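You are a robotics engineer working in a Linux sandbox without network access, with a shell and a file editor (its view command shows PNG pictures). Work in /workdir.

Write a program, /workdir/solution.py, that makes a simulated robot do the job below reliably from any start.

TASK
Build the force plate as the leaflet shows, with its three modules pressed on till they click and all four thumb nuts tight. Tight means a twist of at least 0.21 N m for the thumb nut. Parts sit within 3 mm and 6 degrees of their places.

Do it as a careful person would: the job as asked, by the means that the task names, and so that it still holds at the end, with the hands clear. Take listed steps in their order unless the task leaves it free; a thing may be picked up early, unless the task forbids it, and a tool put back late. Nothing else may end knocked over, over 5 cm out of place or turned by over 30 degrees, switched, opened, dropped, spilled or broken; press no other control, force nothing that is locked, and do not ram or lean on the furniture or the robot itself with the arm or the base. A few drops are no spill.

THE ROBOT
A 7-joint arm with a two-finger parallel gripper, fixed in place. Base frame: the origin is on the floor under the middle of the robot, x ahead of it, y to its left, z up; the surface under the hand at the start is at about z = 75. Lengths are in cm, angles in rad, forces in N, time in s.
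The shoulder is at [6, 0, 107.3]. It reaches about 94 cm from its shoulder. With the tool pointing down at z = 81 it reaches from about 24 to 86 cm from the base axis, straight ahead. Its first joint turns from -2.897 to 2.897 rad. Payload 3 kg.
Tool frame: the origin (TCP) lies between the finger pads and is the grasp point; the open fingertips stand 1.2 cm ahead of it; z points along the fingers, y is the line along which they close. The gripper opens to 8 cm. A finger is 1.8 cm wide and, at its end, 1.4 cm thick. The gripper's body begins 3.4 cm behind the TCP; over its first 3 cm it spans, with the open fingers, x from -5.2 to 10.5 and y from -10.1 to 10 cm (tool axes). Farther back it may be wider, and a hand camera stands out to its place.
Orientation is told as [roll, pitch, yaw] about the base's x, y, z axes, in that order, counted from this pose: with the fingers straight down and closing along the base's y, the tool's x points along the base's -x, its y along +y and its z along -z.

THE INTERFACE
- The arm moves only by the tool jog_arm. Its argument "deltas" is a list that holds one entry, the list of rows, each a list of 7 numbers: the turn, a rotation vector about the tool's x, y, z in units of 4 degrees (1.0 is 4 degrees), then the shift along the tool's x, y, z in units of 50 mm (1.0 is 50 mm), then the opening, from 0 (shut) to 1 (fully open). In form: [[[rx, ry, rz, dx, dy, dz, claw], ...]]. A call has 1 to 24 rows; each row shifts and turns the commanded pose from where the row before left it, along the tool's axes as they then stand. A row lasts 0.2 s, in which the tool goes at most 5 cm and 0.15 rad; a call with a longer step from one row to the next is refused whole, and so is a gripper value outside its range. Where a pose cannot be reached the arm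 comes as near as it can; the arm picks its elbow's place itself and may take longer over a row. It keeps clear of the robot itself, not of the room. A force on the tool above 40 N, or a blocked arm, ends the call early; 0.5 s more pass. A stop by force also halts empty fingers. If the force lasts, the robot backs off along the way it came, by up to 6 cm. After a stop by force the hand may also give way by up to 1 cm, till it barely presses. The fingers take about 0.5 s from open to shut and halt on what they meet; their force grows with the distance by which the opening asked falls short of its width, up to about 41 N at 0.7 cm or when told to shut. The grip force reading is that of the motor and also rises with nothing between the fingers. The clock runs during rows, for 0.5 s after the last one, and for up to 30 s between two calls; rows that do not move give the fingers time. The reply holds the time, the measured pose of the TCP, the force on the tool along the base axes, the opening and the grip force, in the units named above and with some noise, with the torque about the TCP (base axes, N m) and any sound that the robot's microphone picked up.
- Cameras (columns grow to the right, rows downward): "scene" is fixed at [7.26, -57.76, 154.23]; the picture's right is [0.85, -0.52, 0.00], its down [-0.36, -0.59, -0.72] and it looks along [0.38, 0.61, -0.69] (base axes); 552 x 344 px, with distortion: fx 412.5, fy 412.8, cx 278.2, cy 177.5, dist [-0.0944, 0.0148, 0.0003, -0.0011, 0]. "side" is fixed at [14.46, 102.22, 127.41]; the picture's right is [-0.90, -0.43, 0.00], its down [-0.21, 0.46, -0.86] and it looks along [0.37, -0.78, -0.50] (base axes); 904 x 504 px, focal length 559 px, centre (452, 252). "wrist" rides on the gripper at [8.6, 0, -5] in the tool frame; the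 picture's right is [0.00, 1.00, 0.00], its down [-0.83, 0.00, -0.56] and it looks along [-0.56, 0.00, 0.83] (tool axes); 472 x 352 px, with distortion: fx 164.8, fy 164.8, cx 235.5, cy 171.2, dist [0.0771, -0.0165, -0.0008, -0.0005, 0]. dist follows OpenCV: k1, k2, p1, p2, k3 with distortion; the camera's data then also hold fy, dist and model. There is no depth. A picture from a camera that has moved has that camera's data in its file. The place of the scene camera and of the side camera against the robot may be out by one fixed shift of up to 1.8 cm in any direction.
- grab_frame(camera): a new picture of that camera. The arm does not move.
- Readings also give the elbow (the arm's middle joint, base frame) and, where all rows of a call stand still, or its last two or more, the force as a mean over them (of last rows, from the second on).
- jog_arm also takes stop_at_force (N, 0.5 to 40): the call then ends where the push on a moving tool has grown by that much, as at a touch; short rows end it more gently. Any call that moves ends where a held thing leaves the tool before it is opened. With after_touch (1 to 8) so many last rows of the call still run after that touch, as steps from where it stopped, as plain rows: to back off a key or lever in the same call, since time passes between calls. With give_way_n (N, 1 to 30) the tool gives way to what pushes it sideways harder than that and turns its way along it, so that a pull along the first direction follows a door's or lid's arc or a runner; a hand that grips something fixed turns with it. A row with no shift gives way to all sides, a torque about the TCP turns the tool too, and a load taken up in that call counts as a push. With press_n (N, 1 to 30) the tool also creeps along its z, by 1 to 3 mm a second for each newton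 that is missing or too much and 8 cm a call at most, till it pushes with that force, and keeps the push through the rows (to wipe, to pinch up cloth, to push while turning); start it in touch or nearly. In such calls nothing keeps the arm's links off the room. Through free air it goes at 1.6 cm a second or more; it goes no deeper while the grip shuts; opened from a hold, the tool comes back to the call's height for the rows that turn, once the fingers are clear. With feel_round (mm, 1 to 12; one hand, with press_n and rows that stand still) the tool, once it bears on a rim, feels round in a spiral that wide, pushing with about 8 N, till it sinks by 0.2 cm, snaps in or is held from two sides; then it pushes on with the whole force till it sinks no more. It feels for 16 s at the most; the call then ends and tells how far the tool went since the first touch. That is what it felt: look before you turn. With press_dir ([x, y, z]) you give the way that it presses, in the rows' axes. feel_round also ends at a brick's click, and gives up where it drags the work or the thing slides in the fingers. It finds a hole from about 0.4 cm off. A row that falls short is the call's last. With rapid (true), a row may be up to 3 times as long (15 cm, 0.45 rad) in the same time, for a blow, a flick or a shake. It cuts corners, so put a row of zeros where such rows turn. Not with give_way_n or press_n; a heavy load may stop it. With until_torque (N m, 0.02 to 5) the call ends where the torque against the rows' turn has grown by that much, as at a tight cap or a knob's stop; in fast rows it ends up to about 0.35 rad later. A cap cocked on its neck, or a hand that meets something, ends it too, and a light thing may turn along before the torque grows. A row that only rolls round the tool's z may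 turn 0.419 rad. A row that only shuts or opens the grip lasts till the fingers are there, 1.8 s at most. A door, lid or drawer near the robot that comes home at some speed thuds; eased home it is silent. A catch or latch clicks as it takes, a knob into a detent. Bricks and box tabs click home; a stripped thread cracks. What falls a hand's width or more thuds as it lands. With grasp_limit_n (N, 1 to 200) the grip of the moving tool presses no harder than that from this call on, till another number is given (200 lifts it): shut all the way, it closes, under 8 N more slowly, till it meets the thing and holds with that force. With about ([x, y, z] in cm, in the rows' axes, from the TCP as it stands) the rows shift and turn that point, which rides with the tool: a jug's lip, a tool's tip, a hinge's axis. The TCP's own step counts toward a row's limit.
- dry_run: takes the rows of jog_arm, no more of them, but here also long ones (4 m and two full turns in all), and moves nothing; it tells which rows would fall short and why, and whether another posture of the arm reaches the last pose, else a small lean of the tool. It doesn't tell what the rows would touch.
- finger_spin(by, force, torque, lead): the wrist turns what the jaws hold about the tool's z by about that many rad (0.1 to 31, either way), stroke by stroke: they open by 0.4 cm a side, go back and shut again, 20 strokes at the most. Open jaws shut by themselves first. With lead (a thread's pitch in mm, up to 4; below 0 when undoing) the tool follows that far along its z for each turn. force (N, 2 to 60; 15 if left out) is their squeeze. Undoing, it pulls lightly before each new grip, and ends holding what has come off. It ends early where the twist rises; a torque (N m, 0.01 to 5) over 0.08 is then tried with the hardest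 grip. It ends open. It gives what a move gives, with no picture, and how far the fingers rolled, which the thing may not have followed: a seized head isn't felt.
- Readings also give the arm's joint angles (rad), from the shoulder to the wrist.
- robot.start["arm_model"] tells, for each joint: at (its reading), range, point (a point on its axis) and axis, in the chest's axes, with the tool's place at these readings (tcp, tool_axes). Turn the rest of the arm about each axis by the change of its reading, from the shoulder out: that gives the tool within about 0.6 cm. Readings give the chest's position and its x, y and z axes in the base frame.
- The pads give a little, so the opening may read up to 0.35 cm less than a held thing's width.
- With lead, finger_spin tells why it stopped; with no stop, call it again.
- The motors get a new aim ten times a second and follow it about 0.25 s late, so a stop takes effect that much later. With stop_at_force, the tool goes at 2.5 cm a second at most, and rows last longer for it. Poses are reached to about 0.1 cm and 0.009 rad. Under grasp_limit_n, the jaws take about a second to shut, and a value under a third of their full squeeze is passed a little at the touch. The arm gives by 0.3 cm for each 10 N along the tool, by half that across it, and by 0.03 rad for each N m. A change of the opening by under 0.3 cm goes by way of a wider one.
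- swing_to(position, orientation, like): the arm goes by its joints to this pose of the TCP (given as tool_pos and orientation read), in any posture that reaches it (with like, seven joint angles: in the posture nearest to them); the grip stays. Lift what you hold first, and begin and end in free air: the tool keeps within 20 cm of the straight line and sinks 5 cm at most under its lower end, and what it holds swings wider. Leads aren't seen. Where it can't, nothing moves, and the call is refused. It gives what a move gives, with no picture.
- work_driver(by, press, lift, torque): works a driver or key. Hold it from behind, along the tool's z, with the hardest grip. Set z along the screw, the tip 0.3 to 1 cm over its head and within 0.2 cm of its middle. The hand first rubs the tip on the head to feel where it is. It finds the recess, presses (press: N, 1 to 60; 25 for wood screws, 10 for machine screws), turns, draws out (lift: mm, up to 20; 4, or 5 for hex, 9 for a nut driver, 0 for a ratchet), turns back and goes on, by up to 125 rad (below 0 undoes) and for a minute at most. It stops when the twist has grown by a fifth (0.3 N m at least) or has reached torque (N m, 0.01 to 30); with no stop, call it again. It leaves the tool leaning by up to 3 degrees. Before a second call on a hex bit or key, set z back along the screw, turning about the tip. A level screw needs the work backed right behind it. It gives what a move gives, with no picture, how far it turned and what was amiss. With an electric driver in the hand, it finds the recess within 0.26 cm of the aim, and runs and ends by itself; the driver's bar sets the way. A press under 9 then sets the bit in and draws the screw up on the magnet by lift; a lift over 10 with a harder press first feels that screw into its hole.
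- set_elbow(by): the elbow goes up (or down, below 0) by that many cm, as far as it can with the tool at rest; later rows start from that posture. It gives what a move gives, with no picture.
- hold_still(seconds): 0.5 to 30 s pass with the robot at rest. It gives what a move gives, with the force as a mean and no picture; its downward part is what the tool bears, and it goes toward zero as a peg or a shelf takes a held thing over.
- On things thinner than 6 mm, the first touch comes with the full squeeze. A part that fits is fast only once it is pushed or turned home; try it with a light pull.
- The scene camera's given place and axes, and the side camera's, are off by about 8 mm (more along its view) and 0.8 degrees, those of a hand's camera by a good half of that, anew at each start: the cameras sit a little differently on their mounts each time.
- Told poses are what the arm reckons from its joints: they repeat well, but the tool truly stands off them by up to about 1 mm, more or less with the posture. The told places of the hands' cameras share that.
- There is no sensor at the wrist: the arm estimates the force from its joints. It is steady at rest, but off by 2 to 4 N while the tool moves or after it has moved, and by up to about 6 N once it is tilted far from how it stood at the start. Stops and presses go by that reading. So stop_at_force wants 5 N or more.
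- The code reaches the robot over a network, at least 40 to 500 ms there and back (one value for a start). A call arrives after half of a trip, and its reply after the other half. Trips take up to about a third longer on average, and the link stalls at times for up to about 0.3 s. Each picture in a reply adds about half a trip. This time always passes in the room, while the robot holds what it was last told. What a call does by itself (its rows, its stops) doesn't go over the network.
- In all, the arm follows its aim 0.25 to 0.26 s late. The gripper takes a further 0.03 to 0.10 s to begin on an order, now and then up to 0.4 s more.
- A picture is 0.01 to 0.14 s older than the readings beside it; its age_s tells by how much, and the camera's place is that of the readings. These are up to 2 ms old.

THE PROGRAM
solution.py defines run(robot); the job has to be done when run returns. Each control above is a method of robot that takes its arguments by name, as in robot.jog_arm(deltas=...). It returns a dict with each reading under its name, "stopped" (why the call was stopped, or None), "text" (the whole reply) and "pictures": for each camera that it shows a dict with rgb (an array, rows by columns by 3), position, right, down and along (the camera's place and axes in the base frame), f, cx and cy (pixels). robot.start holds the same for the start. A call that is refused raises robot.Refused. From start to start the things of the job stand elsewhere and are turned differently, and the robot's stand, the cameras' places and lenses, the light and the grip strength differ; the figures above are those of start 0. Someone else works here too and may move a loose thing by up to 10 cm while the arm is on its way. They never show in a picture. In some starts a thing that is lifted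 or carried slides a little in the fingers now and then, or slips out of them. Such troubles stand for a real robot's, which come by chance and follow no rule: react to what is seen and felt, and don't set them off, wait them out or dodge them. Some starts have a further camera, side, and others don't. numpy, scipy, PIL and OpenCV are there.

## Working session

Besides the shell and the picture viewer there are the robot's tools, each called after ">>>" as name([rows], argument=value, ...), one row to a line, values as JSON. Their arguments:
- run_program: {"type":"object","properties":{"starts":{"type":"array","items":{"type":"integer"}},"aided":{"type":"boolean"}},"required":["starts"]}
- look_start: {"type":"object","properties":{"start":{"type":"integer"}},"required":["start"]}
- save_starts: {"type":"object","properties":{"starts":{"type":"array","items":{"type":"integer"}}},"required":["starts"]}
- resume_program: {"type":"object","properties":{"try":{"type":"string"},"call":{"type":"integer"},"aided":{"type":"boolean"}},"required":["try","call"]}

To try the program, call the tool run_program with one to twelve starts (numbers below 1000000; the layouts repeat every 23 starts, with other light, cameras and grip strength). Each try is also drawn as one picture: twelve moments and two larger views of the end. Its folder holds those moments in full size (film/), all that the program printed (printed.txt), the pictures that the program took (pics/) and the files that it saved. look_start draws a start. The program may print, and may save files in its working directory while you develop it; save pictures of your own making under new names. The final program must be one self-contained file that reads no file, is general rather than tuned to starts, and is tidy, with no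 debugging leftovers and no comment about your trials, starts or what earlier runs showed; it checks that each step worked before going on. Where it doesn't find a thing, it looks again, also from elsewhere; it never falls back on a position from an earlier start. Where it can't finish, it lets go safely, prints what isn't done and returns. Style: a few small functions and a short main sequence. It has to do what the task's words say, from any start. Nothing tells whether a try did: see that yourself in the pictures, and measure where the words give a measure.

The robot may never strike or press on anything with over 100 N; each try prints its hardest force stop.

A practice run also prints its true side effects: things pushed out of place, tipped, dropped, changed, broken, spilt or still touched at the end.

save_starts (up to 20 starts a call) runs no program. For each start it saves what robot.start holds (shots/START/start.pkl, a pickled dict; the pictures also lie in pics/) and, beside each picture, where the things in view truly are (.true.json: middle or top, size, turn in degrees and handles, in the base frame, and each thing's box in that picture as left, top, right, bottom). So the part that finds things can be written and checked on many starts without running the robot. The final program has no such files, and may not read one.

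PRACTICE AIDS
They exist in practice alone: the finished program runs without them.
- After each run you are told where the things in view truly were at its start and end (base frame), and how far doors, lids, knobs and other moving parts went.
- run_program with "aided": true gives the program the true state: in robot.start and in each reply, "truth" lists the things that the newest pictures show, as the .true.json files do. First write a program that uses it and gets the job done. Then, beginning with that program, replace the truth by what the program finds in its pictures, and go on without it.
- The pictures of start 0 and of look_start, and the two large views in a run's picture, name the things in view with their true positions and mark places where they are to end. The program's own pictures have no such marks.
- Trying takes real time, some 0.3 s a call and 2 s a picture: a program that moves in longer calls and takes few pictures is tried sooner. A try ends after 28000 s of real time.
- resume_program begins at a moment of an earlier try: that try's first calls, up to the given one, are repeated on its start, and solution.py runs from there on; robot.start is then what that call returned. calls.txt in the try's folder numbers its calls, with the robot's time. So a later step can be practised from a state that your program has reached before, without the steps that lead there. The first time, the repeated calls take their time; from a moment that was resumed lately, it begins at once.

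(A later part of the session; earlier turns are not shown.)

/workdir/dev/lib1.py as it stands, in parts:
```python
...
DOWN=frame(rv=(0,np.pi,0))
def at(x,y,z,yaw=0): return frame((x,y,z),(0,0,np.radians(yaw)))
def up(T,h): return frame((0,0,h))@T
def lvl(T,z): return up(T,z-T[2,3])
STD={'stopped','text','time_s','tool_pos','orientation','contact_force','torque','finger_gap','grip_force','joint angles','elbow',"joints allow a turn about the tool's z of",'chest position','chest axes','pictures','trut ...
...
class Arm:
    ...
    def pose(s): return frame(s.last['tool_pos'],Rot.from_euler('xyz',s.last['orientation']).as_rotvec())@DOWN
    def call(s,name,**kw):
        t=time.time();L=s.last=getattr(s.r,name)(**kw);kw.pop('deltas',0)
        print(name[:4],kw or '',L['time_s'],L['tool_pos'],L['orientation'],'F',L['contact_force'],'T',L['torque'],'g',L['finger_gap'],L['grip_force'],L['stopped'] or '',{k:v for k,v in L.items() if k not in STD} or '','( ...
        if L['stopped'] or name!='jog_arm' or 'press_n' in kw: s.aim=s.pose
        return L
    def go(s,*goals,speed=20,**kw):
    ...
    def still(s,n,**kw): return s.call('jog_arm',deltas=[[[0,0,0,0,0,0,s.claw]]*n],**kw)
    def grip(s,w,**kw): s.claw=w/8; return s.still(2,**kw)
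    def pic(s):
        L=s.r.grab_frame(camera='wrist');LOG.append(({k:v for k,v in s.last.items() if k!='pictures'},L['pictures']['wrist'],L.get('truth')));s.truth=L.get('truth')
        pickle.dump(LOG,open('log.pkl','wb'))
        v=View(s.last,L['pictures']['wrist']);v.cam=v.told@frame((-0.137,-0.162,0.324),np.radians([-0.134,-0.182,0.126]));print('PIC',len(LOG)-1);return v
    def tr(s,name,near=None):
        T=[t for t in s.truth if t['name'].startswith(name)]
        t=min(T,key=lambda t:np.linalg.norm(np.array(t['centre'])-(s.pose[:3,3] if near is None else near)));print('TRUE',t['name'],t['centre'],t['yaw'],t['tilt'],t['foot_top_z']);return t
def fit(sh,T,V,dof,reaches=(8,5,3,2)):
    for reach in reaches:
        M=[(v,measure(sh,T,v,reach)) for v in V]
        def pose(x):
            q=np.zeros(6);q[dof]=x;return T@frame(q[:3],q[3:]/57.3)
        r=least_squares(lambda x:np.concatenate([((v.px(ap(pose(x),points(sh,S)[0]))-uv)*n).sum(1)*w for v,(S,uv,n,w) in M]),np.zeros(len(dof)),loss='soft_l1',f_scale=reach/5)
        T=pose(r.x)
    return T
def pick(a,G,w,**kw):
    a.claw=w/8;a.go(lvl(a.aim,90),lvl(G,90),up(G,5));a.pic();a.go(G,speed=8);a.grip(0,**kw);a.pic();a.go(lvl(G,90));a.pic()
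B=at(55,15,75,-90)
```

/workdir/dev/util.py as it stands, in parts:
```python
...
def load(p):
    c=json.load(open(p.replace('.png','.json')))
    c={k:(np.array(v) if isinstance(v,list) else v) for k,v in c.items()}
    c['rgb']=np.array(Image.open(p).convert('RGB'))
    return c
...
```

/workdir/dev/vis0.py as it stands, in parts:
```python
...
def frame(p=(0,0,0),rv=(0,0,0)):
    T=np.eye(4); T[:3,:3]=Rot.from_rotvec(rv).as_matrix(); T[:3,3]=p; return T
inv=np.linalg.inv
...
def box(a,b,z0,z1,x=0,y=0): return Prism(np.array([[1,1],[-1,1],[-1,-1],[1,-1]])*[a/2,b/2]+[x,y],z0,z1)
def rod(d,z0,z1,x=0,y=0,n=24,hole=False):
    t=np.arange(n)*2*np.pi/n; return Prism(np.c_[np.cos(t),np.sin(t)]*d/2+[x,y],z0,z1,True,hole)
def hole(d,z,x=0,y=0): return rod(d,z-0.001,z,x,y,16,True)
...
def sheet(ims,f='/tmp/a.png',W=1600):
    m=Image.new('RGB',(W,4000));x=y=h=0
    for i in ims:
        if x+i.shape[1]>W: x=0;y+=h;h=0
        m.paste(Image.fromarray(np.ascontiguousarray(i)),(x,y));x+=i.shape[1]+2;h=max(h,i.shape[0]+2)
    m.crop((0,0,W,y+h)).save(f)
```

>>> run_program(starts=[0], aided=true)

```text
start 0: the program ran to its end; ended at 141 s after 99 calls; force stops 1, the hardest at 40 N; side effects: none; picture: runs/005_start0/film.png
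truly, at the start (base frame, cm): force plate base middle [55.0, 15.0, 77.6], turned -90.0 degrees; load ring middle [38.4, 26.0, 76.1], turned 18.0 degrees; load ring middle [80.0, -16.0, 76.1], turned -154.0 degrees; load ring middle [52.9, -25.6, 76.1], turned 19.0 degrees; load ring middle [46.0, -3.2, 76.1], turned 159.0 degrees; deck plate middle [62.2, 59.3, 77.6], turned -171.0 degrees; fence peg middle [69.3, -32.6, 76.8], turned -155.0 degrees; fence peg middle [57.4, -15.1, 76.8], turned -173.0 degrees; fence peg middle [68.7, 26.2, 76.8], turned 63.0 degrees; fence peg middle [70.1, 2.8, 76.8], turned 33.0 degrees; vibration sensor middle [73.3, -19.3, 77.1], turned -149.0 degrees; vibration sensor middle [77.9, -25.0, 77.1], turned -26.0 degrees; backing board middle [42.0, 60.8, 75.6], turned -57.0 degrees; pine test piece middle [47.5, 39.2, 77.2], turned -48.0 degrees; amplifier module middle [37.6, -1.6, 75.9], turned 19.0 degrees; battery module middle [37.7, 6.6, 76.5], turned 21.0 degrees
truly, at the end (base frame, cm): force plate base middle [55.0, 15.0, 77.6], turned -90.0 degrees; load ring middle [52.8, 25.5, 77.3], turned 17.0 degrees; load ring middle [61.2, 25.4, 77.3], turned -95.0 degrees; load ring middle [61.2, 4.5, 77.3], turned 18.0 degrees; load ring middle [52.8, 4.4, 77.3], turned 160.0 degrees; deck plate middle [62.2, 59.3, 77.6], turned -171.0 degrees; fence peg middle [69.3, -32.6, 76.8], turned -155.0 degrees; fence peg middle [57.4, -15.1, 76.8], turned -173.0 degrees; fence peg middle [68.7, 26.2, 76.8], turned 63.0 degrees; fence peg middle [70.1, 2.8, 76.8], turned 33.0 degrees; vibration sensor middle [73.3, -19.3, 77.1], turned -149.0 degrees; vibration sensor middle [77.9, -25.0, 77.1], turned -26.0 degrees; backing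 board middle [42.0, 60.8, 75.6], turned -57.0 degrees; pine test piece middle [47.5, 39.2, 77.2], turned -48.0 degrees; amplifier module middle [57.0, 15.0, 77.1], turned -90.0 degrees; battery module middle [37.7, 6.6, 76.5], turned 21.0 degrees
.1, 0.5] T [-0.19, 0.12, 0.07] g 3.38 40.9  {'stops so far': '1, the hardest at 40 N'} (2s)
PIC 35
jog_  126.4 [61.22, 25.22, 84.73] [0.002, -0.002, -0.002] F [-0.3, 1.2, 1.2] T [-0.34, 0.12, 0.07] g 3.38 41.0  {'stops so far': '1, the hardest at 40 N'} (5s)
PIC 36
TRUE load ring [61.2, 25.2, 84.2] -94.0 0 [83.1, 85.3]
jog_  127.8 [61.26, 25.26, 82.29] [0.002, -0.002, -0.002] F [-0.9, 0.6, 0.7] T [-0.21, -0.09, 0.09] g 3.38 41.4  {'stops so far': '1, the hardest at 40 N'} (1s)
jog_ {'stop_at_force': 5} 129.6 [61.2, 25.16, 81.78] [0.002, -0.002, -0.002] F [-0.5, 0.8, 2.4] T [-0.42, -0.03, 0.27] g 3.38 40.1 stopped in row 5: the force on the tool changed by as much as was asked; the commanded pose now lies on the row's line, as far along as the tool got {'stops so far': '1, the hardest at 40 N', 'stopped in row 5': "the force on the tool changed by as much as was asked; the commanded pose now lies on the row's line, as far along as the tool got"} (3s)
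PIC 37
TRUE load ring [61.2, 25.2, 81.3] -94.0 0 [80.2, 82.4]
jog_ {'press_n': 8, 'feel_round': 5} 136.2 [61.22, 25.44, 77.75] [0.002, -0.002, -0.002] F [0.5, 1.4, 2.7] T [-0.23, 0.04, 0.18] g 3.38 40.4 stopped in row 10: it sank and bears again, or is held from two sides; the commanded pose is now the measured one {'mean force': [0.03, 0.86, 5.08], 'the tool went since the first touch': [0.01, 0.25, -4.02], 'stops so far': '1, the hardest at 40 N', 'stopped in row 10': 'it sank and bears again, or is held from two sides; the commanded pose is now the measured one'} (15s)
PIC 38
TRUE load ring [61.2, 25.4, 77.3] -95.0 0 [76.2, 78.4]
jog_ {'stop_at_force': 6} 138.0 [61.24, 25.44, 77.75] [0.002, -0.002, -0.002] F [-0.9, 1.1, 3.0] T [-0.15, -0.05, 0.2] g 3.38 40.9 stopped in row 1: the force on the tool changed by as much as was asked; the commanded pose now lies on the row's line, as far along as the tool got {'stops so far': '1, the hardest at 40 N', 'stopped in row 1': "the force on the tool changed by as much as was asked; the commanded pose now lies on the row's line, as far along as the tool got"} (3s)
jog_  139.3 [61.24, 25.44, 77.75] [0.002, -0.002, -0.002] F [0.0, 1.2, 2.5] T [-0.2, 0.0, 0.15] g 4.96 0.0  {'mean force': [-0.14, 1.21, 2.49], 'stops so far': '1, the hardest at 40 N'} (2s)
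jog_  140.5 [61.15, 25.17, 85.71] [0.002, -0.003, -0.002] F [-0.8, 0.2, 1.5] T [-0.21, -0.19, 0.01] g 4.96 0.1  {'stops so far': '1, the hardest at 40 N'} (1s)
PIC 39
TRUE load ring [61.2, 25.4, 77.3] -95.0 0 [76.2, 78.4]
```

```bash
cd /workdir; D=$(ls -d runs/* | tail -1); grep -E "AMP|RING|TRUE|\{" $D/printed.txt | cut -c1-420
```

```text
AMP
jog_  6.8 [37.56, -1.56, 76.45] [0.005, 0.0, 0.332] F [0.0, 0.5, 1.2] T [-0.2, -0.03, 0.15] g 3.54 41.2  {'mean force': [0.29, 0.45, 1.3]} (2s)
TRUE amplifier module [37.6, -1.7, 89.5] 19.0 0 [88.6, 90.4]
TRUE amplifier module [57.0, 14.9, 81.1] -90.0 0 [80.2, 82.0]
jog_ {'stop_at_force': 6} 16.7 [56.98, 14.99, 78.4] [-0.004, 0.002, -1.571] F [-0.7, 1.0, 0.3] T [-0.11, 0.24, 0.12] g 3.54 40.8 stopped in row 5: the force on the tool changed by as much as was asked; the commanded pose now lies on the row's line, as far along as the tool got {'stopped in row 5': "the force on the tool changed by as much as was asked; the commanded pose now lies on the row's line, as far along as th
TRUE amplifier module [57.0, 15.0, 77.9] -90.0 0 [77.0, 78.8]
jog_ {'press_n': 10, 'feel_round': 4} 23.8 [56.97, 14.97, 77.74] [0.002, 0.002, -1.574] F [0.2, 0.0, 3.5] T [-0.22, 0.15, 0.18] g 3.54 41.0 stopped in row 10: it sank and bears again, or is held from two sides; the commanded pose is now the measured one {'mean force': [-0.98, -0.26, 9.35], 'the tool went since the first touch': [-0.01, 0.0, -0.4], 'heard': 'snap', 'stopped in row 10': 'it sank and bears again, or is 
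TRUE amplifier module [57.0, 15.0, 77.2] -90.0 0 [76.3, 78.1]
jog_ {'press_n': 20} 26.9 [56.98, 14.99, 77.62] [0.0, 0.002, -1.574] F [-4.7, -1.4, 18.2] T [-0.45, 0.39, 0.16] g 3.54 40.9  {'mean force': [-4.6, -1.35, 17.77]} (4s)
TRUE amplifier module [57.0, 15.0, 77.1] -90.0 0 [76.2, 78.0]
jog_ {'press_n': 30} 30.1 [56.98, 14.99, 77.62] [0.0, 0.002, -1.574] F [-8.8, -2.6, 29.7] T [-0.44, 0.49, 0.17] g 3.54 41.1  {'mean force': [-8.39, -2.45, 29.06]} (3s)
TRUE amplifier module [57.0, 15.0, 77.1] -90.0 0 [76.2, 78.0]
jog_  32.3 [56.99, 14.96, 77.55] [0.002, 0.002, -1.574] F [0.4, 2.6, 3.0] T [-0.52, 0.02, 0.23] g 5.04 0.1  {'mean force': [0.33, 2.14, 3.34]} (1s)
TRUE amplifier module [57.0, 15.0, 77.1] -90.0 0 [76.2, 78.0]
RING 0
TRUE load ring [46.0, -3.2, 76.1] 159.0 0 [75.0, 77.2]
jog_  41.6 [45.87, -3.08, 77.06] [-0.005, -0.01, -0.002] F [-0.6, 2.4, 8.1] T [-0.38, -0.16, 0.03] g 5.04 0.1 stopped in row 4: the force on the tool passed its limit at 40 N (the readings are from after the stop); the commanded pose is now the measured one {'stops so far': '1, the hardest at 40 N', 'stopped in row 4': 'the force on the tool passed its limit at 40 N (the readings are from after the stop); the command
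jog_  43.0 [45.98, -3.2, 76.2] [0.0, 0.0, -0.005] F [0.5, -0.8, 3.2] T [-0.27, 0.15, 0.22] g 3.33 40.7  {'mean force': [0.01, -1.12, 3.35], 'stops so far': '1, the hardest at 40 N'} (1s)
jog_  45.0 [46.23, -3.4, 89.18] [0.005, 0.009, -0.003] F [0.9, 0.6, 0.1] T [-0.23, 0.2, 0.09] g 3.33 41.1  {'stops so far': '1, the hardest at 40 N'} (2s)
jog_  47.3 [53.08, 4.33, 83.83] [0.004, 0.009, -0.005] F [1.3, 1.6, 1.2] T [-0.2, 0.23, 0.15] g 3.33 41.1  {'stops so far': '1, the hardest at 40 N'} (3s)
TRUE load ring [53.0, 4.3, 83.7] 159.0 1 [82.6, 84.9]
jog_  48.8 [52.99, 4.34, 81.39] [0.004, 0.011, -0.005] F [-0.4, -0.2, 5.5] T [-0.2, 0.13, 0.31] g 3.33 41.0  {'stops so far': '1, the hardest at 40 N'} (1s)
jog_ {'stop_at_force': 5} 50.1 [52.97, 4.33, 81.39] [0.001, 0.01, -0.003] F [-0.8, -1.3, 3.2] T [-0.01, 0.16, 0.25] g 3.33 40.9 stopped in row 3: the force on the tool changed by as much as was asked; the commanded pose now lies on the row's line, as far along as the tool got {'stops so far': '1, the hardest at 40 N', 'stopped in row 3': "the force on the tool changed by as much as was asked; the commanded pose now l
TRUE load ring [53.0, 4.3, 81.3] 160.0 1 [80.2, 82.5]
jog_ {'press_n': 8, 'feel_round': 5} 54.6 [52.83, 4.42, 80.13] [0.001, 0.01, -0.003] F [-1.0, 1.2, 1.2] T [-0.22, 0.05, 0.27] g 3.33 40.6 stopped in row 10: it sank and bears again, or is held from two sides; the commanded pose is now the measured one {'mean force': [-0.46, 0.25, 6.69], 'the tool went since the first touch': [-0.18, 0.09, -1.25], 'stops so far': '1, the hardest at 40 N', 'stopped in row 10': 'it sank
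TRUE load ring [52.8, 4.4, 80.1] 160.0 1 [78.9, 81.2]
jog_ {'stop_at_force': 6} 57.2 [52.8, 4.42, 77.45] [0.001, 0.01, -0.005] F [-1.3, 2.4, 1.4] T [-0.36, -0.09, 0.25] g 3.33 41.3  {'stops so far': '1, the hardest at 40 N'} (3s)
jog_  58.6 [52.8, 4.42, 77.45] [0.001, 0.01, -0.005] F [0.0, 1.0, 3.4] T [-0.25, 0.02, 0.28] g 5.03 0.0  {'mean force': [-0.24, 1.46, 2.97], 'stops so far': '1, the hardest at 40 N'} (1s)
jog_  60.0 [52.67, 4.49, 85.76] [0.005, -0.002, -0.005] F [-1.4, 1.8, 2.0] T [-0.43, -0.05, 0.03] g 5.03 0.1  {'stops so far': '1, the hardest at 40 N'} (1s)
TRUE load ring [52.8, 4.4, 77.3] 160.0 0 [76.2, 78.4]
RING 0.1
jog_  61.5 [52.72, 4.44, 89.99] [0.005, -0.002, -0.005] F [1.1, 0.7, 1.9] T [-0.11, 0.25, 0.01] g 5.03 0.0  {'stops so far': '1, the hardest at 40 N'} (1s)
TRUE load ring [38.4, 26.0, 76.1] 18.0 0 [75.0, 77.2]
jog_  64.9 [38.34, 26.01, 81.6] [0.005, -0.002, -0.005] F [-1.3, -1.4, 1.4] T [-0.12, -0.19, 0.05] g 5.03 0.0  {'stops so far': '1, the hardest at 40 N'} (2s)
jog_  66.9 [38.42, 26.08, 76.64] [0.005, -0.002, -0.005] F [0.1, -0.5, 1.3] T [-0.11, 0.14, 0.13] g 5.03 0.0  {'stops so far': '1, the hardest at 40 N'} (1s)
jog_  68.3 [38.4, 26.07, 76.64] [0.005, -0.002, -0.005] F [1.6, 0.2, 2.0] T [-0.25, 0.14, 0.16] g 3.3 41.2  {'mean force': [0.93, 0.33, 1.65], 'stops so far': '1, the hardest at 40 N'} (1s)
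jog_  70.3 [38.29, 25.92, 90.08] [0.005, -0.002, -0.005] F [0.6, 1.3, 0.2] T [-0.2, 0.13, 0.24] g 3.29 41.4  {'stops so far': '1, the hardest at 40 N'} (2s)
jog_  72.7 [52.83, 25.4, 84.92] [0.005, -0.003, -0.005] F [0.6, -0.9, 1.6] T [-0.09, 0.28, 0.06] g 3.29 41.3  {'stops so far': '1, the hardest at 40 N'} (3s)
TRUE load ring [52.7, 25.4, 84.4] 17.0 0 [83.3, 85.5]
jog_  74.1 [52.83, 25.38, 82.35] [0.005, -0.002, -0.005] F [1.2, 0.5, 1.3] T [-0.26, 0.15, 0.14] g 3.29 41.1  {'stops so far': '1, the hardest at 40 N'} (1s)
jog_ {'stop_at_force': 5} 76.4 [52.81, 25.42, 80.75] [0.005, -0.002, -0.005] F [0.5, 0.6, 1.2] T [-0.32, 0.13, 0.25] g 3.29 41.0  {'stops so far': '1, the hardest at 40 N'} (2s)
TRUE load ring [52.8, 25.4, 80.3] 17.0 0 [79.1, 81.4]
jog_ {'stop_at_force': 6} 79.3 [52.81, 25.44, 78.38] [0.005, -0.002, -0.005] F [-0.3, 0.8, 0.8] T [-0.27, -0.01, -0.04] g 3.29 41.2 stopped in row 9: the force on the tool changed by as much as was asked; the commanded pose now lies on the row's line, as far along as the tool got {'stops so far': '1, the hardest at 40 N', 'stopped in row 9': "the force on the tool changed by as much as was asked; the commanded pose n
jog_  80.7 [52.81, 25.44, 78.39] [0.005, -0.002, -0.005] F [-1.5, 1.1, 2.7] T [-0.34, -0.1, -0.05] g 4.99 0.0  {'mean force': [-1.11, 0.99, 2.07], 'stops so far': '1, the hardest at 40 N'} (1s)
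jog_  81.9 [52.75, 25.32, 85.69] [0.0, -0.002, 0.004] F [0.2, 0.7, 1.3] T [-0.26, 0.29, -0.05] g 4.99 0.0  {'stops so far': '1, the hardest at 40 N'} (1s)
TRUE load ring [52.8, 25.5, 77.3] 17.0 0 [76.2, 78.4]
RING 0.2
jog_  83.5 [52.74, 25.32, 89.95] [-0.002, 0.0, 0.004] F [0.2, 1.6, 1.8] T [-0.32, 0.11, -0.1] g 4.99 0.1  {'stops so far': '1, the hardest at 40 N'} (1s)
TRUE load ring [52.9, -25.6, 76.1] 19.0 0 [75.0, 77.2]
jog_  88.0 [53.03, -25.61, 81.58] [0.0, 0.0, 0.002] F [-1.0, -0.3, 2.6] T [-0.15, 0.04, 0.17] g 4.99 0.0  {'stops so far': '1, the hardest at 40 N'} (3s)
jog_  90.0 [53.08, -25.56, 76.6] [0.0, 0.0, 0.004] F [1.4, 0.7, 3.6] T [-0.18, 0.26, 0.18] g 4.99 0.1  {'stops so far': '1, the hardest at 40 N'} (1s)
jog_  91.4 [53.08, -25.57, 76.63] [0.0, 0.0, 0.004] F [0.3, 0.7, 2.9] T [-0.2, 0.05, 0.19] g 3.31 40.6  {'mean force': [0.39, 0.54, 2.99], 'stops so far': '1, the hardest at 40 N'} (1s)
jog_  93.4 [53.05, -25.56, 90.15] [0.0, 0.0, 0.004] F [1.5, 1.3, 0.6] T [-0.37, 0.18, 0.16] g 3.31 41.1  {'stops so far': '1, the hardest at 40 N'} (2s)
jog_  96.7 [61.3, 4.33, 84.82] [0.0, -0.002, 0.004] F [0.9, 0.9, 1.1] T [-0.25, 0.1, 0.17] g 3.31 41.3  {'stops so far': '1, the hardest at 40 N'} (4s)
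TRUE load ring [61.1, 4.4, 84.3] 19.0 0 [83.2, 85.4]
jog_  98.1 [61.3, 4.36, 82.3] [0.0, 0.0, 0.004] F [0.8, -0.2, -0.8] T [-0.28, 0.07, 0.18] g 3.31 40.9  {'stops so far': '1, the hardest at 40 N'} (1s)
jog_ {'stop_at_force': 5} 100.0 [61.37, 4.44, 81.54] [-0.002, 0.0, 0.004] F [1.5, 0.4, 1.2] T [-0.22, 0.27, 0.17] g 3.31 41.4 stopped in row 6: the force on the tool changed by as much as was asked; the commanded pose now lies on the row's line, as far along as the tool got {'stops so far': '1, the hardest at 40 N', 'stopped in row 6': "the force on the tool changed by as much as was asked; the commanded pose now lie
TRUE load ring [61.1, 4.4, 81.0] 19.0 0 [79.9, 82.1]
jog_ {'press_n': 8, 'feel_round': 5} 107.3 [61.41, 4.54, 77.81] [-0.002, 0.002, 0.003] F [-1.2, -3.3, 2.3] T [0.07, 0.04, 0.18] g 3.3 41.0 stopped in row 10: it sank and bears again, or is held from two sides; the commanded pose is now the measured one {'mean force': [0.85, 1.33, 5.74], 'the tool went since the first touch': [0.06, 0.13, -2.82], 'stops so far': '1, the hardest at 40 N', 'stopped in row 10': 'it sank 
TRUE load ring [61.2, 4.5, 77.3] 18.0 0 [76.2, 78.4]
jog_ {'stop_at_force': 6} 109.2 [61.43, 4.54, 77.81] [-0.002, 0.002, 0.003] F [-0.4, -1.4, 3.6] T [-0.06, 0.0, 0.24] g 3.3 41.3 stopped in row 2: the force on the tool changed by as much as was asked; the commanded pose now lies on the row's line, as far along as the tool got {'stops so far': '1, the hardest at 40 N', 'stopped in row 2': "the force on the tool changed by as much as was asked; the commanded pose now l
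jog_  110.5 [61.43, 4.54, 77.81] [-0.002, 0.002, 0.003] F [0.7, -1.1, 3.4] T [-0.08, 0.06, 0.23] g 4.99 0.0  {'mean force': [0.59, -1.36, 3.33], 'stops so far': '1, the hardest at 40 N'} (2s)
jog_  111.7 [61.17, 4.29, 85.63] [0.0, -0.004, 0.003] F [-1.4, -0.5, 2.8] T [-0.08, -0.05, 0.07] g 4.99 0.0  {'stops so far': '1, the hardest at 40 N'} (1s)
TRUE load ring [61.2, 4.5, 77.3] 18.0 0 [76.2, 78.4]
RING 0.3
jog_  113.3 [61.15, 4.3, 90.01] [-0.002, -0.004, 0.003] F [1.3, 0.4, 2.6] T [-0.25, 0.25, 0.14] g 4.99 0.1  {'stops so far': '1, the hardest at 40 N'} (1s)
TRUE load ring [80.0, -16.0, 76.1] -154.0 0 [75.0, 77.2]
jog_  117.0 [80.07, -16.01, 81.65] [0.004, 0.0, -1.051] F [-0.9, -0.6, 3.6] T [-0.2, -0.07, 0.06] g 4.99 0.1  {'stops so far': '1, the hardest at 40 N'} (2s)
jog_  119.0 [80.03, -16.0, 76.54] [0.004, 0.0, -1.049] F [-0.7, 0.8, 2.9] T [-0.21, 0.18, 0.09] g 4.99 0.1  {'stops so far': '1, the hardest at 40 N'} (1s)
jog_  120.4 [80.01, -15.98, 76.54] [0.002, 0.0, -1.049] F [0.6, -1.0, 2.3] T [0.21, 0.25, 0.09] g 3.38 40.8  {'mean force': [-0.21, -0.74, 2.71], 'stops so far': '1, the hardest at 40 N'} (1s)
jog_  122.4 [79.95, -15.97, 90.03] [0.0, 0.0, -1.049] F [-0.7, 0.1, 0.5] T [-0.19, 0.12, 0.07] g 3.38 40.9  {'stops so far': '1, the hardest at 40 N'} (2s)
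jog_  126.4 [61.22, 25.22, 84.73] [0.002, -0.002, -0.002] F [-0.3, 1.2, 1.2] T [-0.34, 0.12, 0.07] g 3.38 41.0  {'stops so far': '1, the hardest at 40 N'} (5s)
TRUE load ring [61.2, 25.2, 84.2] -94.0 0 [83.1, 85.3]
jog_  127.8 [61.26, 25.26, 82.29] [0.002, -0.002, -0.002] F [-0.9, 0.6, 0.7] T [-0.21, -0.09, 0.09] g 3.38 41.4  {'stops so far': '1, the hardest at 40 N'} (1s)
jog_ {'stop_at_force': 5} 129.6 [61.2, 25.16, 81.78] [0.002, -0.002, -0.002] F [-0.5, 0.8, 2.4] T [-0.42, -0.03, 0.27] g 3.38 40.1 stopped in row 5: the force on the tool changed by as much as was asked; the commanded pose now lies on the row's line, as far along as the tool got {'stops so far': '1, the hardest at 40 N', 'stopped in row 5': "the force on the tool changed by as much as was asked; the commanded pose no
TRUE load ring [61.2, 25.2, 81.3] -94.0 0 [80.2, 82.4]
jog_ {'press_n': 8, 'feel_round': 5} 136.2 [61.22, 25.44, 77.75] [0.002, -0.002, -0.002] F [0.5, 1.4, 2.7] T [-0.23, 0.04, 0.18] g 3.38 40.4 stopped in row 10: it sank and bears again, or is held from two sides; the commanded pose is now the measured one {'mean force': [0.03, 0.86, 5.08], 'the tool went since the first touch': [0.01, 0.25, -4.02], 'stops so far': '1, the hardest at 40 N', 'stopped in row 10': 'it san
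TRUE load ring [61.2, 25.4, 77.3] -95.0 0 [76.2, 78.4]
jog_ {'stop_at_force': 6} 138.0 [61.24, 25.44, 77.75] [0.002, -0.002, -0.002] F [-0.9, 1.1, 3.0] T [-0.15, -0.05, 0.2] g 3.38 40.9 stopped in row 1: the force on the tool changed by as much as was asked; the commanded pose now lies on the row's line, as far along as the tool got {'stops so far': '1, the hardest at 40 N', 'stopped in row 1': "the force on the tool changed by as much as was asked; the commanded pose no
jog_  139.3 [61.24, 25.44, 77.75] [0.002, -0.002, -0.002] F [0.0, 1.2, 2.5] T [-0.2, 0.0, 0.15] g 4.96 0.0  {'mean force': [-0.14, 1.21, 2.49], 'stops so far': '1, the hardest at 40 N'} (2s)
jog_  140.5 [61.15, 25.17, 85.71] [0.002, -0.003, -0.002] F [-0.8, 0.2, 1.5] T [-0.21, -0.19, 0.01] g 4.96 0.1  {'stops so far': '1, the hardest at 40 N'} (1s)
TRUE load ring [61.2, 25.4, 77.3] -95.0 0 [76.2, 78.4]
```

```bash
cd /workdir; D=runs/005_start0; sed -n '/press_n.: 30/,/ 45.0 /p' $D/printed.txt | cut -c1-125; cd dev; cat > show.py <<'EOF'
import sys
from vis0 import *
# show.py run scale x0,y0,x1,y1 idx...
L=pickle.load(open(f'/workdir/runs/{sys.argv[1]}/log.pkl','rb'));sc=float(sys.argv[2]);b=[int(v) for v in sys.argv[3].split(',')] if ',' in sys.argv[3] else [0,0,472,352]
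ims=[]
for i in sys.argv[4:]:
    im=np.ascontiguousarray(L[int(i)][1]['rgb'][::-1,::-1][b[1]:b[3],b[0]:b[2]])
    im=cv2.resize((255*(im/255)**.75).astype(np.uint8),None,fx=sc,fy=sc,interpolation=cv2.INTER_CUBIC);cv2.putText(im,i,(2,12),0,.45,(255,255,0));ims.append(im)
sheet(ims,W=1500)
EOF
python3 show.py 005_start0 1 - 3 8 10 11 12 13
```

```text
jog_ {'press_n': 30} 30.1 [56.98, 14.99, 77.62] [0.0, 0.002, -1.574] F [-8.8, -2.6, 29.7] T [-0.44, 0.49, 0.17] g 3.54 41.1  
PIC 7
TRUE amplifier module [57.0, 15.0, 77.1] -90.0 0 [76.2, 78.0]
jog_  32.3 [56.99, 14.96, 77.55] [0.002, 0.002, -1.574] F [0.4, 2.6, 3.0] T [-0.52, 0.02, 0.23] g 5.04 0.1  {'mean force': [0
jog_  33.5 [56.97, 15.05, 82.45] [0.002, 0.002, -1.572] F [-0.3, 0.9, 1.0] T [-0.39, 0.1, 0.03] g 5.04 0.0   (1s)
PIC 8
TRUE amplifier module [57.0, 15.0, 77.1] -90.0 0 [76.2, 78.0]
RING 0
jog_  35.1 [56.99, 15.0, 88.81] [0.001, 0.002, -1.574] F [1.8, 0.3, 0.9] T [-0.05, 0.32, 0.14] g 5.04 0.1   (1s)
PIC 9
TRUE load ring [46.0, -3.2, 76.1] 159.0 0 [75.0, 77.2]
jog_  39.5 [45.99, -3.22, 80.3] [0.002, -0.002, -0.005] F [1.4, 0.1, 1.2] T [-0.15, 0.24, 0.01] g 5.04 0.0   (2s)
PIC 10
jog_  41.6 [45.87, -3.08, 77.06] [-0.005, -0.01, -0.002] F [-0.6, 2.4, 8.1] T [-0.38, -0.16, 0.03] g 5.04 0.1 stopped in row 
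jog_  43.0 [45.98, -3.2, 76.2] [0.0, 0.0, -0.005] F [0.5, -0.8, 3.2] T [-0.27, 0.15, 0.22] g 3.33 40.7  {'mean force': [0.01,
PIC 11
jog_  45.0 [46.23, -3.4, 89.18] [0.005, 0.009, -0.003] F [0.9, 0.6, 0.1] T [-0.23, 0.2, 0.09] g 3.33 41.1  {'stops so far': '
```

View /tmp/a.png

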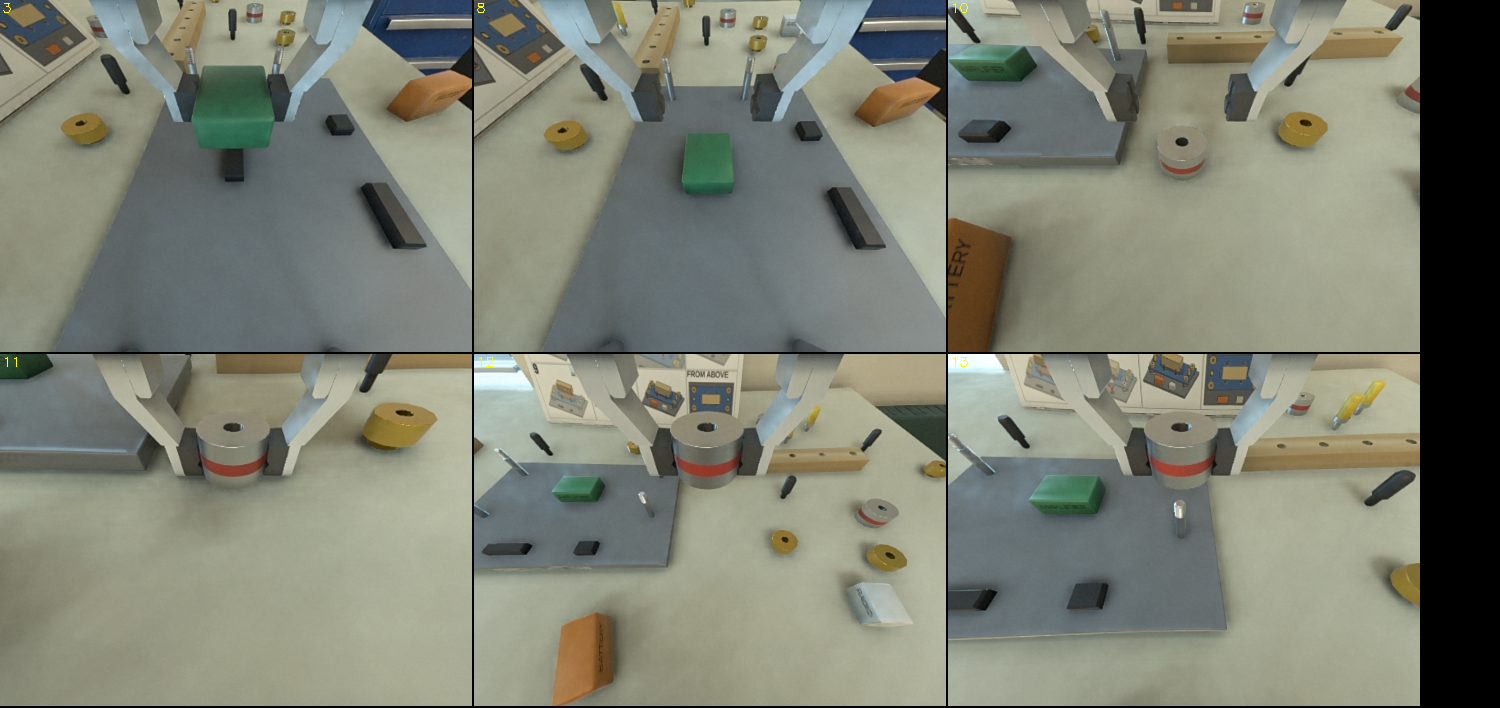

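```bash
cd /workdir; python3 - <<'EOF'
s=open('dev/lib1.py').read()
s=s.replace("L['stopped'] or '',{k:v for k,v in L.items() if k not in STD}","(L['stopped'] or '').split('; the comm')[0].replace('the force on the tool changed by as much as was asked','FORCE'),{k:v for k,v in L.items() if k not in STD and not k.startswith('stop')}")
s=s.replace("or 'press_n' in kw: s.aim","or 'press_n' in kw or np.linalg.norm((s.aim-s.pose)[:3,3])>.2: s.aim")
s+='''
DECK=[box(25,11.6,0,.6)]+[box(1.1,3,.6,3.2,k*6.35) for k in(1,-1)]+[hole(.9,.6,i*10.5) for i in(1,-1)]+[h for i in(1,-1) for j in(1,-1) for h in(hole(.9,.6,i*10.5,j*4.2),hole(.9,.6,i*3.6,j*3.05))]
NUT=[rod(2.9,.4,1.6),hole(.82,1.6)]
def pr(n,T): print(n,T[:3,3].round(2),Rot.from_matrix(T[:3,:3]).as_euler('xyz',degrees=True).round(2))
'''
open('dev/lib1.py','w').write(s)
EOF
cat dev/vis0.py dev/lib1.py > solution.py; cat >> solution.py <<'EOF'
def run(robot):
    a=Arm(robot)
    D=frame((62.2,59.2,76.49),Rot.from_euler('xyz',[10.28,0,-171.2],degrees=True).as_rotvec())@frame((0,0,-.48))
    H=at(6.35,0,2.1,-90)@DOWN
    G=D@H
    a.claw=4/8;a.go(lvl(a.aim,92),lvl(G,92),G@frame((0,0,-5)));a.pic();a.go(G,speed=5);a.grip(0);v=a.pic()
    pr('inhand',inv(H)@inv(D)@fit(DECK,D,[v],list(range(6)))@H)
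    a.go(up(G,3),speed=4);a.go(lvl(G,90),speed=10);v=a.pic();a.tr('deck');a.still(3)
    pr('inhand',inv(v.tool)@fit(DECK,v.tool@inv(H),[v],list(range(6)))@H)
    P=B@at(0,2,3.4,180)
    a.go(lvl(P@H,90),speed=12);a.go(up(P@H,4),speed=8);v=a.pic();a.tr('deck')
    D=fit(DECK,v.tool@inv(H),[v],list(range(6)));pr('inhand',inv(v.tool)@D@H);H=inv(D)@v.tool
    a.go(up(P@H,2.3),speed=5);v=a.pic();a.tr('deck');pr('deck',fit(DECK,v.tool@inv(H),[v],list(range(6))))
    L=a.go(up(P@H,-.3),speed=1,stop_at_force=5);v=a.pic();a.tr('deck');pr('deck',fit(DECK,v.tool@inv(H),[v],list(range(6))))
    if a.pose[2,3]>(P@H)[2,3]+.3:
        a.still(10,press_n=8,feel_round=5);v=a.pic();a.tr('deck');pr('deck',fit(DECK,v.tool@inv(H),[v],list(range(6))))
        a.go(lvl(a.aim,(P@H)[2,3]),speed=1,stop_at_force=6)
    a.grip(4);a.go(lvl(a.aim,90));a.pic();a.tr('deck')
    print('NUT')
    pick(a,at(48.5,-12.7,76.35,30)@DOWN,5)
    G=B@at(10.5,-2.2,5.2+1.35,90)@DOWN
    a.go(lvl(G,90),up(G,3));a.pic();a.go(up(G,.5));a.go(up(G,-1),speed=1,stop_at_force=5);a.pic()
    a.still(10,press_n=8,feel_round=4);a.pic()
    print(' \n'*900)
EOF
```

```text
(no output)
```

>>> resume_program(try="005_start0", call=99, aided=true)

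```text
start 0: the program ran to its end; ended at 192 s after 33 calls; force stops 1, the hardest at 40 N; side effects: force nut0 is still touched; picture: runs/006_start0/film.png
truly, at the start (base frame, cm): force plate base middle [55.0, 15.0, 77.6], turned -90.0 degrees; load ring middle [38.4, 26.0, 76.1], turned 18.0 degrees; load ring middle [80.0, -16.0, 76.1], turned -154.0 degrees; load ring middle [52.9, -25.6, 76.1], turned 19.0 degrees; load ring middle [46.0, -3.2, 76.1], turned 159.0 degrees; deck plate middle [62.2, 59.3, 77.6], turned -171.0 degrees; fence peg middle [69.3, -32.6, 76.8], turned -155.0 degrees; fence peg middle [57.4, -15.1, 76.8], turned -173.0 degrees; fence peg middle [68.7, 26.2, 76.8], turned 63.0 degrees; fence peg middle [70.1, 2.8, 76.8], turned 33.0 degrees; vibration sensor middle [73.3, -19.3, 77.1], turned -149.0 degrees; vibration sensor middle [77.9, -25.0, 77.1], turned -26.0 degrees; backing board middle [42.0, 60.8, 75.6], turned -57.0 degrees; pine test piece middle [47.5, 39.2, 77.2], turned -48.0 degrees; amplifier module middle [37.6, -1.6, 75.9], turned 19.0 degrees; battery module middle [37.7, 6.6, 76.5], turned 21.0 degrees
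truly, at the end (base frame, cm): force plate base middle [55.0, 15.0, 77.6], turned -90.0 degrees; load ring middle [52.8, 25.5, 77.3], turned 17.0 degrees; load ring middle [61.2, 25.4, 77.3], turned -95.0 degrees; load ring middle [61.2, 4.5, 77.3], turned 18.0 degrees; load ring middle [52.8, 4.4, 77.3], turned 160.0 degrees; deck plate middle [57.0, 15.0, 80.0], turned 90.0 degrees; fence peg middle [69.3, -32.6, 76.8], turned -155.0 degrees; fence peg middle [57.4, -15.1, 76.8], turned -173.0 degrees; fence peg middle [68.7, 26.2, 76.8], turned 63.0 degrees; fence peg middle [70.1, 2.8, 76.8], turned 33.0 degrees; vibration sensor middle [73.3, -19.3, 77.1], turned -149.0 degrees; vibration sensor middle [77.9, -25.0, 77.1], turned -26.0 degrees; backing board middle [42.0, 60.8, 75.6], turned -57.0 degrees; pine test piece middle [47.5, 39.2, 77.2], turned -48.0 degrees; amplifier module middle [57.0, 15.0, 77.1], turned -90.0 degrees; battery module middle [37.7, 6.6, 76.5], turned 21.0 degrees
, 84.5] [-0.002, -0.003, 0.003] F [-0.5, 1.2, 2.2] T [-0.28, 0.07, 0.27] g 2.91 41.1   (2s)
PIC 10
jog_  184.5 [52.84, 4.45, 82.09] [-0.002, -0.003, 0.002] F [-0.9, 0.2, 1.4] T [-0.18, 0.06, 0.3] g 2.91 41.1   (1s)
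jog_ {'stop_at_force': 5} 186.6 [52.78, 4.49, 81.12] [-0.002, -0.002, 0.003] F [-0.8, 0.0, 0.1] T [-0.17, 0.12, 0.38] g 2.91 41.3 stopped in row 7: FORCE  (3s)
PIC 11
jog_ {'press_n': 8, 'feel_round': 4} 191.8 [52.66, 4.5, 81.11] [0.0, -0.01, -0.003] F [-1.5, -1.2, 2.3] T [0.04, 0.17, 0.27] g 2.86 40.9 stopped in row 10: it sank and bears again, or is held from two sides {'mean force': [-1.49, -0.42, 8.46], 'the tool went since the first touch': [-0.13, 0.0, -0.01]} (19s)
PIC 12
```

```bash
cd /workdir; D=$(ls -d runs/* | tail -1); echo $D; grep -v "^ $" $D/printed.txt | cut -c1-320
```

```text
runs/006_start0
jog_  145.6 [55.7, 59.39, 82.93] [0.004, 0.18, 1.728] F [0.6, 1.0, 2.3] T [-0.27, 0.09, 0.06] g 3.98 0.1   (3s)
PIC 0
jog_  147.7 [55.81, 58.49, 77.98] [0.005, 0.18, 1.728] F [0.7, 1.7, 2.3] T [-0.35, 0.1, 0.28] g 3.98 0.0   (1s)
jog_  149.1 [55.82, 58.5, 77.99] [0.002, 0.18, 1.726] F [1.8, 1.3, 2.6] T [-0.11, 0.04, 0.14] g 1.19 41.2  {'mean force': [1.42, 1.01, 2.07]} (1s)
PIC 1
inhand [ 0.04  0.05 -0.06] [-0.03  0.02  0.13]
jog_  151.9 [55.79, 58.54, 80.97] [0.003, 0.183, 1.728] F [-0.7, 0.5, -3.7] T [-0.32, 0.26, 0.1] g 1.19 41.2   (3s)
jog_  153.9 [55.82, 58.58, 89.8] [0.003, 0.182, 1.728] F [-0.5, -0.1, -3.1] T [-0.1, 0.31, 0.11] g 1.19 41.1   (3s)
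PIC 2
TRUE deck plate [62.1, 59.5, 89.5] -171.0 10 [86.8, 92.2]
jog_  155.6 [55.82, 58.61, 89.89] [0.002, 0.182, 1.728] F [-0.8, 0.4, -1.6] T [-0.11, 0.39, 0.06] g 1.19 40.6  {'mean force': [-0.92, 0.25, -2.1]} (2s)
inhand [ 0.05 -0.02 -0.13] [-0.02 -0.    0.16]
jog_  160.6 [56.96, 21.31, 90.0] [0.002, 0.0, 0.003] F [-0.3, 1.3, -2.1] T [0.05, 0.1, -0.01] g 1.19 41.4   (6s)
jog_  162.2 [56.98, 21.3, 84.46] [0.002, 0.0, 0.002] F [1.0, 0.0, -4.0] T [0.06, 0.09, 0.11] g 1.19 41.5   (2s)
PIC 3
TRUE deck plate [56.9, 15.0, 84.0] 90.0 0 [82.3, 85.7]
inhand [ 0.05 -0.02 -0.12] [-0.12  0.02  0.19]
jog_  163.9 [57.09, 21.34, 82.71] [0.002, 0.0, 0.003] F [-0.5, 1.4, -4.4] T [0.01, 0.05, 0.18] g 1.19 40.6   (2s)
PIC 4
TRUE deck plate [57.1, 15.0, 82.3] 90.0 0 [80.6, 83.9]
deck [56.99 14.98 80.7 ] [ 5.000e-02 -2.700e-01  8.998e+01]
jog_ {'stop_at_force': 5} 167.7 [57.04, 21.37, 80.45] [0.0, 0.002, 0.002] F [-0.9, -0.4, -2.3] T [0.19, -0.13, 0.18] g 1.19 40.8 stopped in row 13: FORCE  (5s)
PIC 5
TRUE deck plate [57.0, 15.0, 80.0] 90.0 0 [78.4, 81.7]
deck [56.95 14.99 78.47] [ 2.000e-01 -2.000e-02  9.002e+01]
jog_  169.6 [57.04, 21.32, 80.42] [0.0, 0.0, 0.003] F [0.1, -0.7, 3.5] T [-0.13, 0.08, 0.21] g 3.99 0.0  {'mean force': [-0.34, -0.36, 1.98]} (2s)
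jog_  171.0 [57.08, 21.35, 89.95] [0.0, 0.0, 0.002] F [-0.3, 0.3, 1.5] T [-0.17, 0.28, 0.11] g 3.99 0.0   (1s)
PIC 6
TRUE deck plate [57.0, 15.0, 80.0] 90.0 0 [78.4, 81.6]
NUT
jog_  175.2 [48.48, -12.75, 81.33] [0.002, 0.002, 0.525] F [-0.6, 0.5, 1.8] T [0.01, 0.04, 0.11] g 4.99 0.1   (2s)
PIC 7
jog_  177.2 [48.51, -12.74, 76.37] [0.002, 0.002, 0.525] F [2.3, 0.8, 2.9] T [-0.34, 0.24, 0.19] g 4.99 0.1   (1s)
jog_  178.6 [48.49, -12.72, 76.36] [0.002, 0.002, 0.525] F [-0.1, -0.4, 2.2] T [-0.15, 0.05, 0.29] g 2.91 41.1  {'mean force': [0.15, -0.21, 2.28]} (1s)
PIC 8
jog_  180.5 [48.41, -12.71, 90.01] [-0.002, 0.0, 0.525] F [-1.3, 1.9, 1.5] T [-0.21, 0.01, 0.08] g 2.91 40.9   (1s)
PIC 9
jog_  183.1 [52.76, 4.55, 84.5] [-0.002, -0.003, 0.003] F [-0.5, 1.2, 2.2] T [-0.28, 0.07, 0.27] g 2.91 41.1   (2s)
PIC 10
jog_  184.5 [52.84, 4.45, 82.09] [-0.002, -0.003, 0.002] F [-0.9, 0.2, 1.4] T [-0.18, 0.06, 0.3] g 2.91 41.1   (1s)
jog_ {'stop_at_force': 5} 186.6 [52.78, 4.49, 81.12] [-0.002, -0.002, 0.003] F [-0.8, 0.0, 0.1] T [-0.17, 0.12, 0.38] g 2.91 41.3 stopped in row 7: FORCE  (3s)
PIC 11
jog_ {'press_n': 8, 'feel_round': 4} 191.8 [52.66, 4.5, 81.11] [0.0, -0.01, -0.003] F [-1.5, -1.2, 2.3] T [0.04, 0.17, 0.27] g 2.86 40.9 stopped in row 10: it sank and bears again, or is held from two sides {'mean force': [-1.49, -0.42, 8.46], 'the tool went since the first touch': [-0.13, 0.0, -0.01]} (19s)
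PIC 12
```

```bash
cd /workdir; cat dev/vis0.py dev/lib1.py > solution.py; cat >> solution.py <<'EOF'
def run(robot):
    a=Arm(robot)
    N=B@at(10.5,-2.2,4.8)
    for k in range(7):
        L=a.call('finger_spin',by=6.28,force=20,torque=0.3,lead=1.25);v=a.pic()
        N=fit(NUT,N,[v],[0,1,2],(4,3,2));pr('nut',N);print(L['joint angles'])
        if k==0: print(L['text'])
        if L['stopped']: print(L['text']);break
    a.go(up(a.aim,5));v=a.pic();pr('nut',fit(NUT,N,[v],[0,1,2],(4,3,2)))
    print('.'*1500)
EOF
```

```text
(no output)
```

>>> resume_program(try="006_start0", call=132, aided=true)

```text
start 0: the program ran to its end; ended at 411 s after 16 calls; force stops 0; side effects: none; picture: runs/007_start0/film.png
truly, at the start (base frame, cm): force plate base middle [55.0, 15.0, 77.6], turned -90.0 degrees; load ring middle [38.4, 26.0, 76.1], turned 18.0 degrees; load ring middle [80.0, -16.0, 76.1], turned -154.0 degrees; load ring middle [52.9, -25.6, 76.1], turned 19.0 degrees; load ring middle [46.0, -3.2, 76.1], turned 159.0 degrees; deck plate middle [62.2, 59.3, 77.6], turned -171.0 degrees; fence peg middle [69.3, -32.6, 76.8], turned -155.0 degrees; fence peg middle [57.4, -15.1, 76.8], turned -173.0 degrees; fence peg middle [68.7, 26.2, 76.8], turned 63.0 degrees; fence peg middle [70.1, 2.8, 76.8], turned 33.0 degrees; vibration sensor middle [73.3, -19.3, 77.1], turned -149.0 degrees; vibration sensor middle [77.9, -25.0, 77.1], turned -26.0 degrees; backing board middle [42.0, 60.8, 75.6], turned -57.0 degrees; pine test piece middle [47.5, 39.2, 77.2], turned -48.0 degrees; amplifier module middle [37.6, -1.6, 75.9], turned 19.0 degrees; battery module middle [37.7, 6.6, 76.5], turned 21.0 degrees
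truly, at the end (base frame, cm): force plate base middle [54.9, 14.9, 77.6], turned -90.0 degrees; load ring middle [52.7, 25.4, 77.3], turned 17.0 degrees; load ring middle [61.2, 25.4, 77.3], turned -95.0 degrees; load ring middle [61.1, 4.5, 77.3], turned 18.0 degrees; load ring middle [52.7, 4.4, 77.3], turned 159.0 degrees; deck plate middle [57.0, 15.0, 80.0], turned 90.0 degrees; fence peg middle [69.3, -32.6, 76.8], turned -155.0 degrees; fence peg middle [57.4, -15.1, 76.8], turned -173.0 degrees; fence peg middle [68.7, 26.2, 76.8], turned 63.0 degrees; fence peg middle [70.1, 2.8, 76.8], turned 33.0 degrees; vibration sensor middle [73.3, -19.3, 77.1], turned -149.0 degrees; vibration sensor middle [77.9, -25.0, 77.1], turned -26.0 degrees; backing board middle [42.0, 60.8, 75.6], turned -57.0 degrees; pine test piece middle [47.5, 39.2, 77.2], turned -48.0 degrees; amplifier module middle [56.9, 14.9, 77.1], turned -90.0 degrees; battery module middle [37.7, 6.6, 76.5], turned 21.0 degrees
6], 'fingers rolled': 6.283, 'strokes': 4} (81s)
PIC 4
nut [52.74  4.5  79.18] [  0.   0. -90.]
[0.386, 0.323, -0.251, 2.498, 0.112, 0.316, 0.054]
fing {'by': 6.28, 'force': 20, 'torque': 0.3, 'lead': 1.25} 365.4 [52.73, 4.54, 80.69] [-0.061, -0.019, -0.014] F [-2.2, 1.2, 1.8] T [-0.37, -0.16, 0.07] g 4.49 0.1  {'mean force': [-1.33, 1.81, 1.72], 'fingers rolled': 6.283, 'strokes': 4} (79s)
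PIC 5
nut [52.74  4.48 79.05] [  0.   0. -90.]
[0.431, 0.326, -0.291, 2.496, 0.093, 0.325, 0.08]
fing {'by': 6.28, 'force': 20, 'torque': 0.3, 'lead': 1.25} 408.6 [52.7, 4.55, 80.75] [-0.052, -0.031, -0.215] F [-1.0, 1.1, 1.0] T [-0.13, -0.07, 0.21] g 4.49 0.1  {'mean force': [-0.46, 1.13, 1.39], 'fingers rolled': 6.283, 'strokes': 5} (63s)
PIC 6
nut [52.77  4.49 79.03] [  0.   0. -90.]
[0.499, 0.333, -0.351, 2.496, 0.162, 0.328, 0.229]
jog_  410.7 [52.72, 4.55, 85.82] [-0.056, -0.035, -0.215] F [1.0, 0.8, 1.3] T [-0.24, 0.12, -0.06] g 0.0 31.5   (1s)
PIC 7
nut [52.54  4.47 79.16] [  0.   0. -90.]
............................................................................................................................................................................................................................................................................................................................................................................................................................................................................................................................................................................................................................................................................................................................................................................................................................................................................................................................................................................................................................................................................................................................................................................................................................................................................................................................................................................................................................................................................................................................................................
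```

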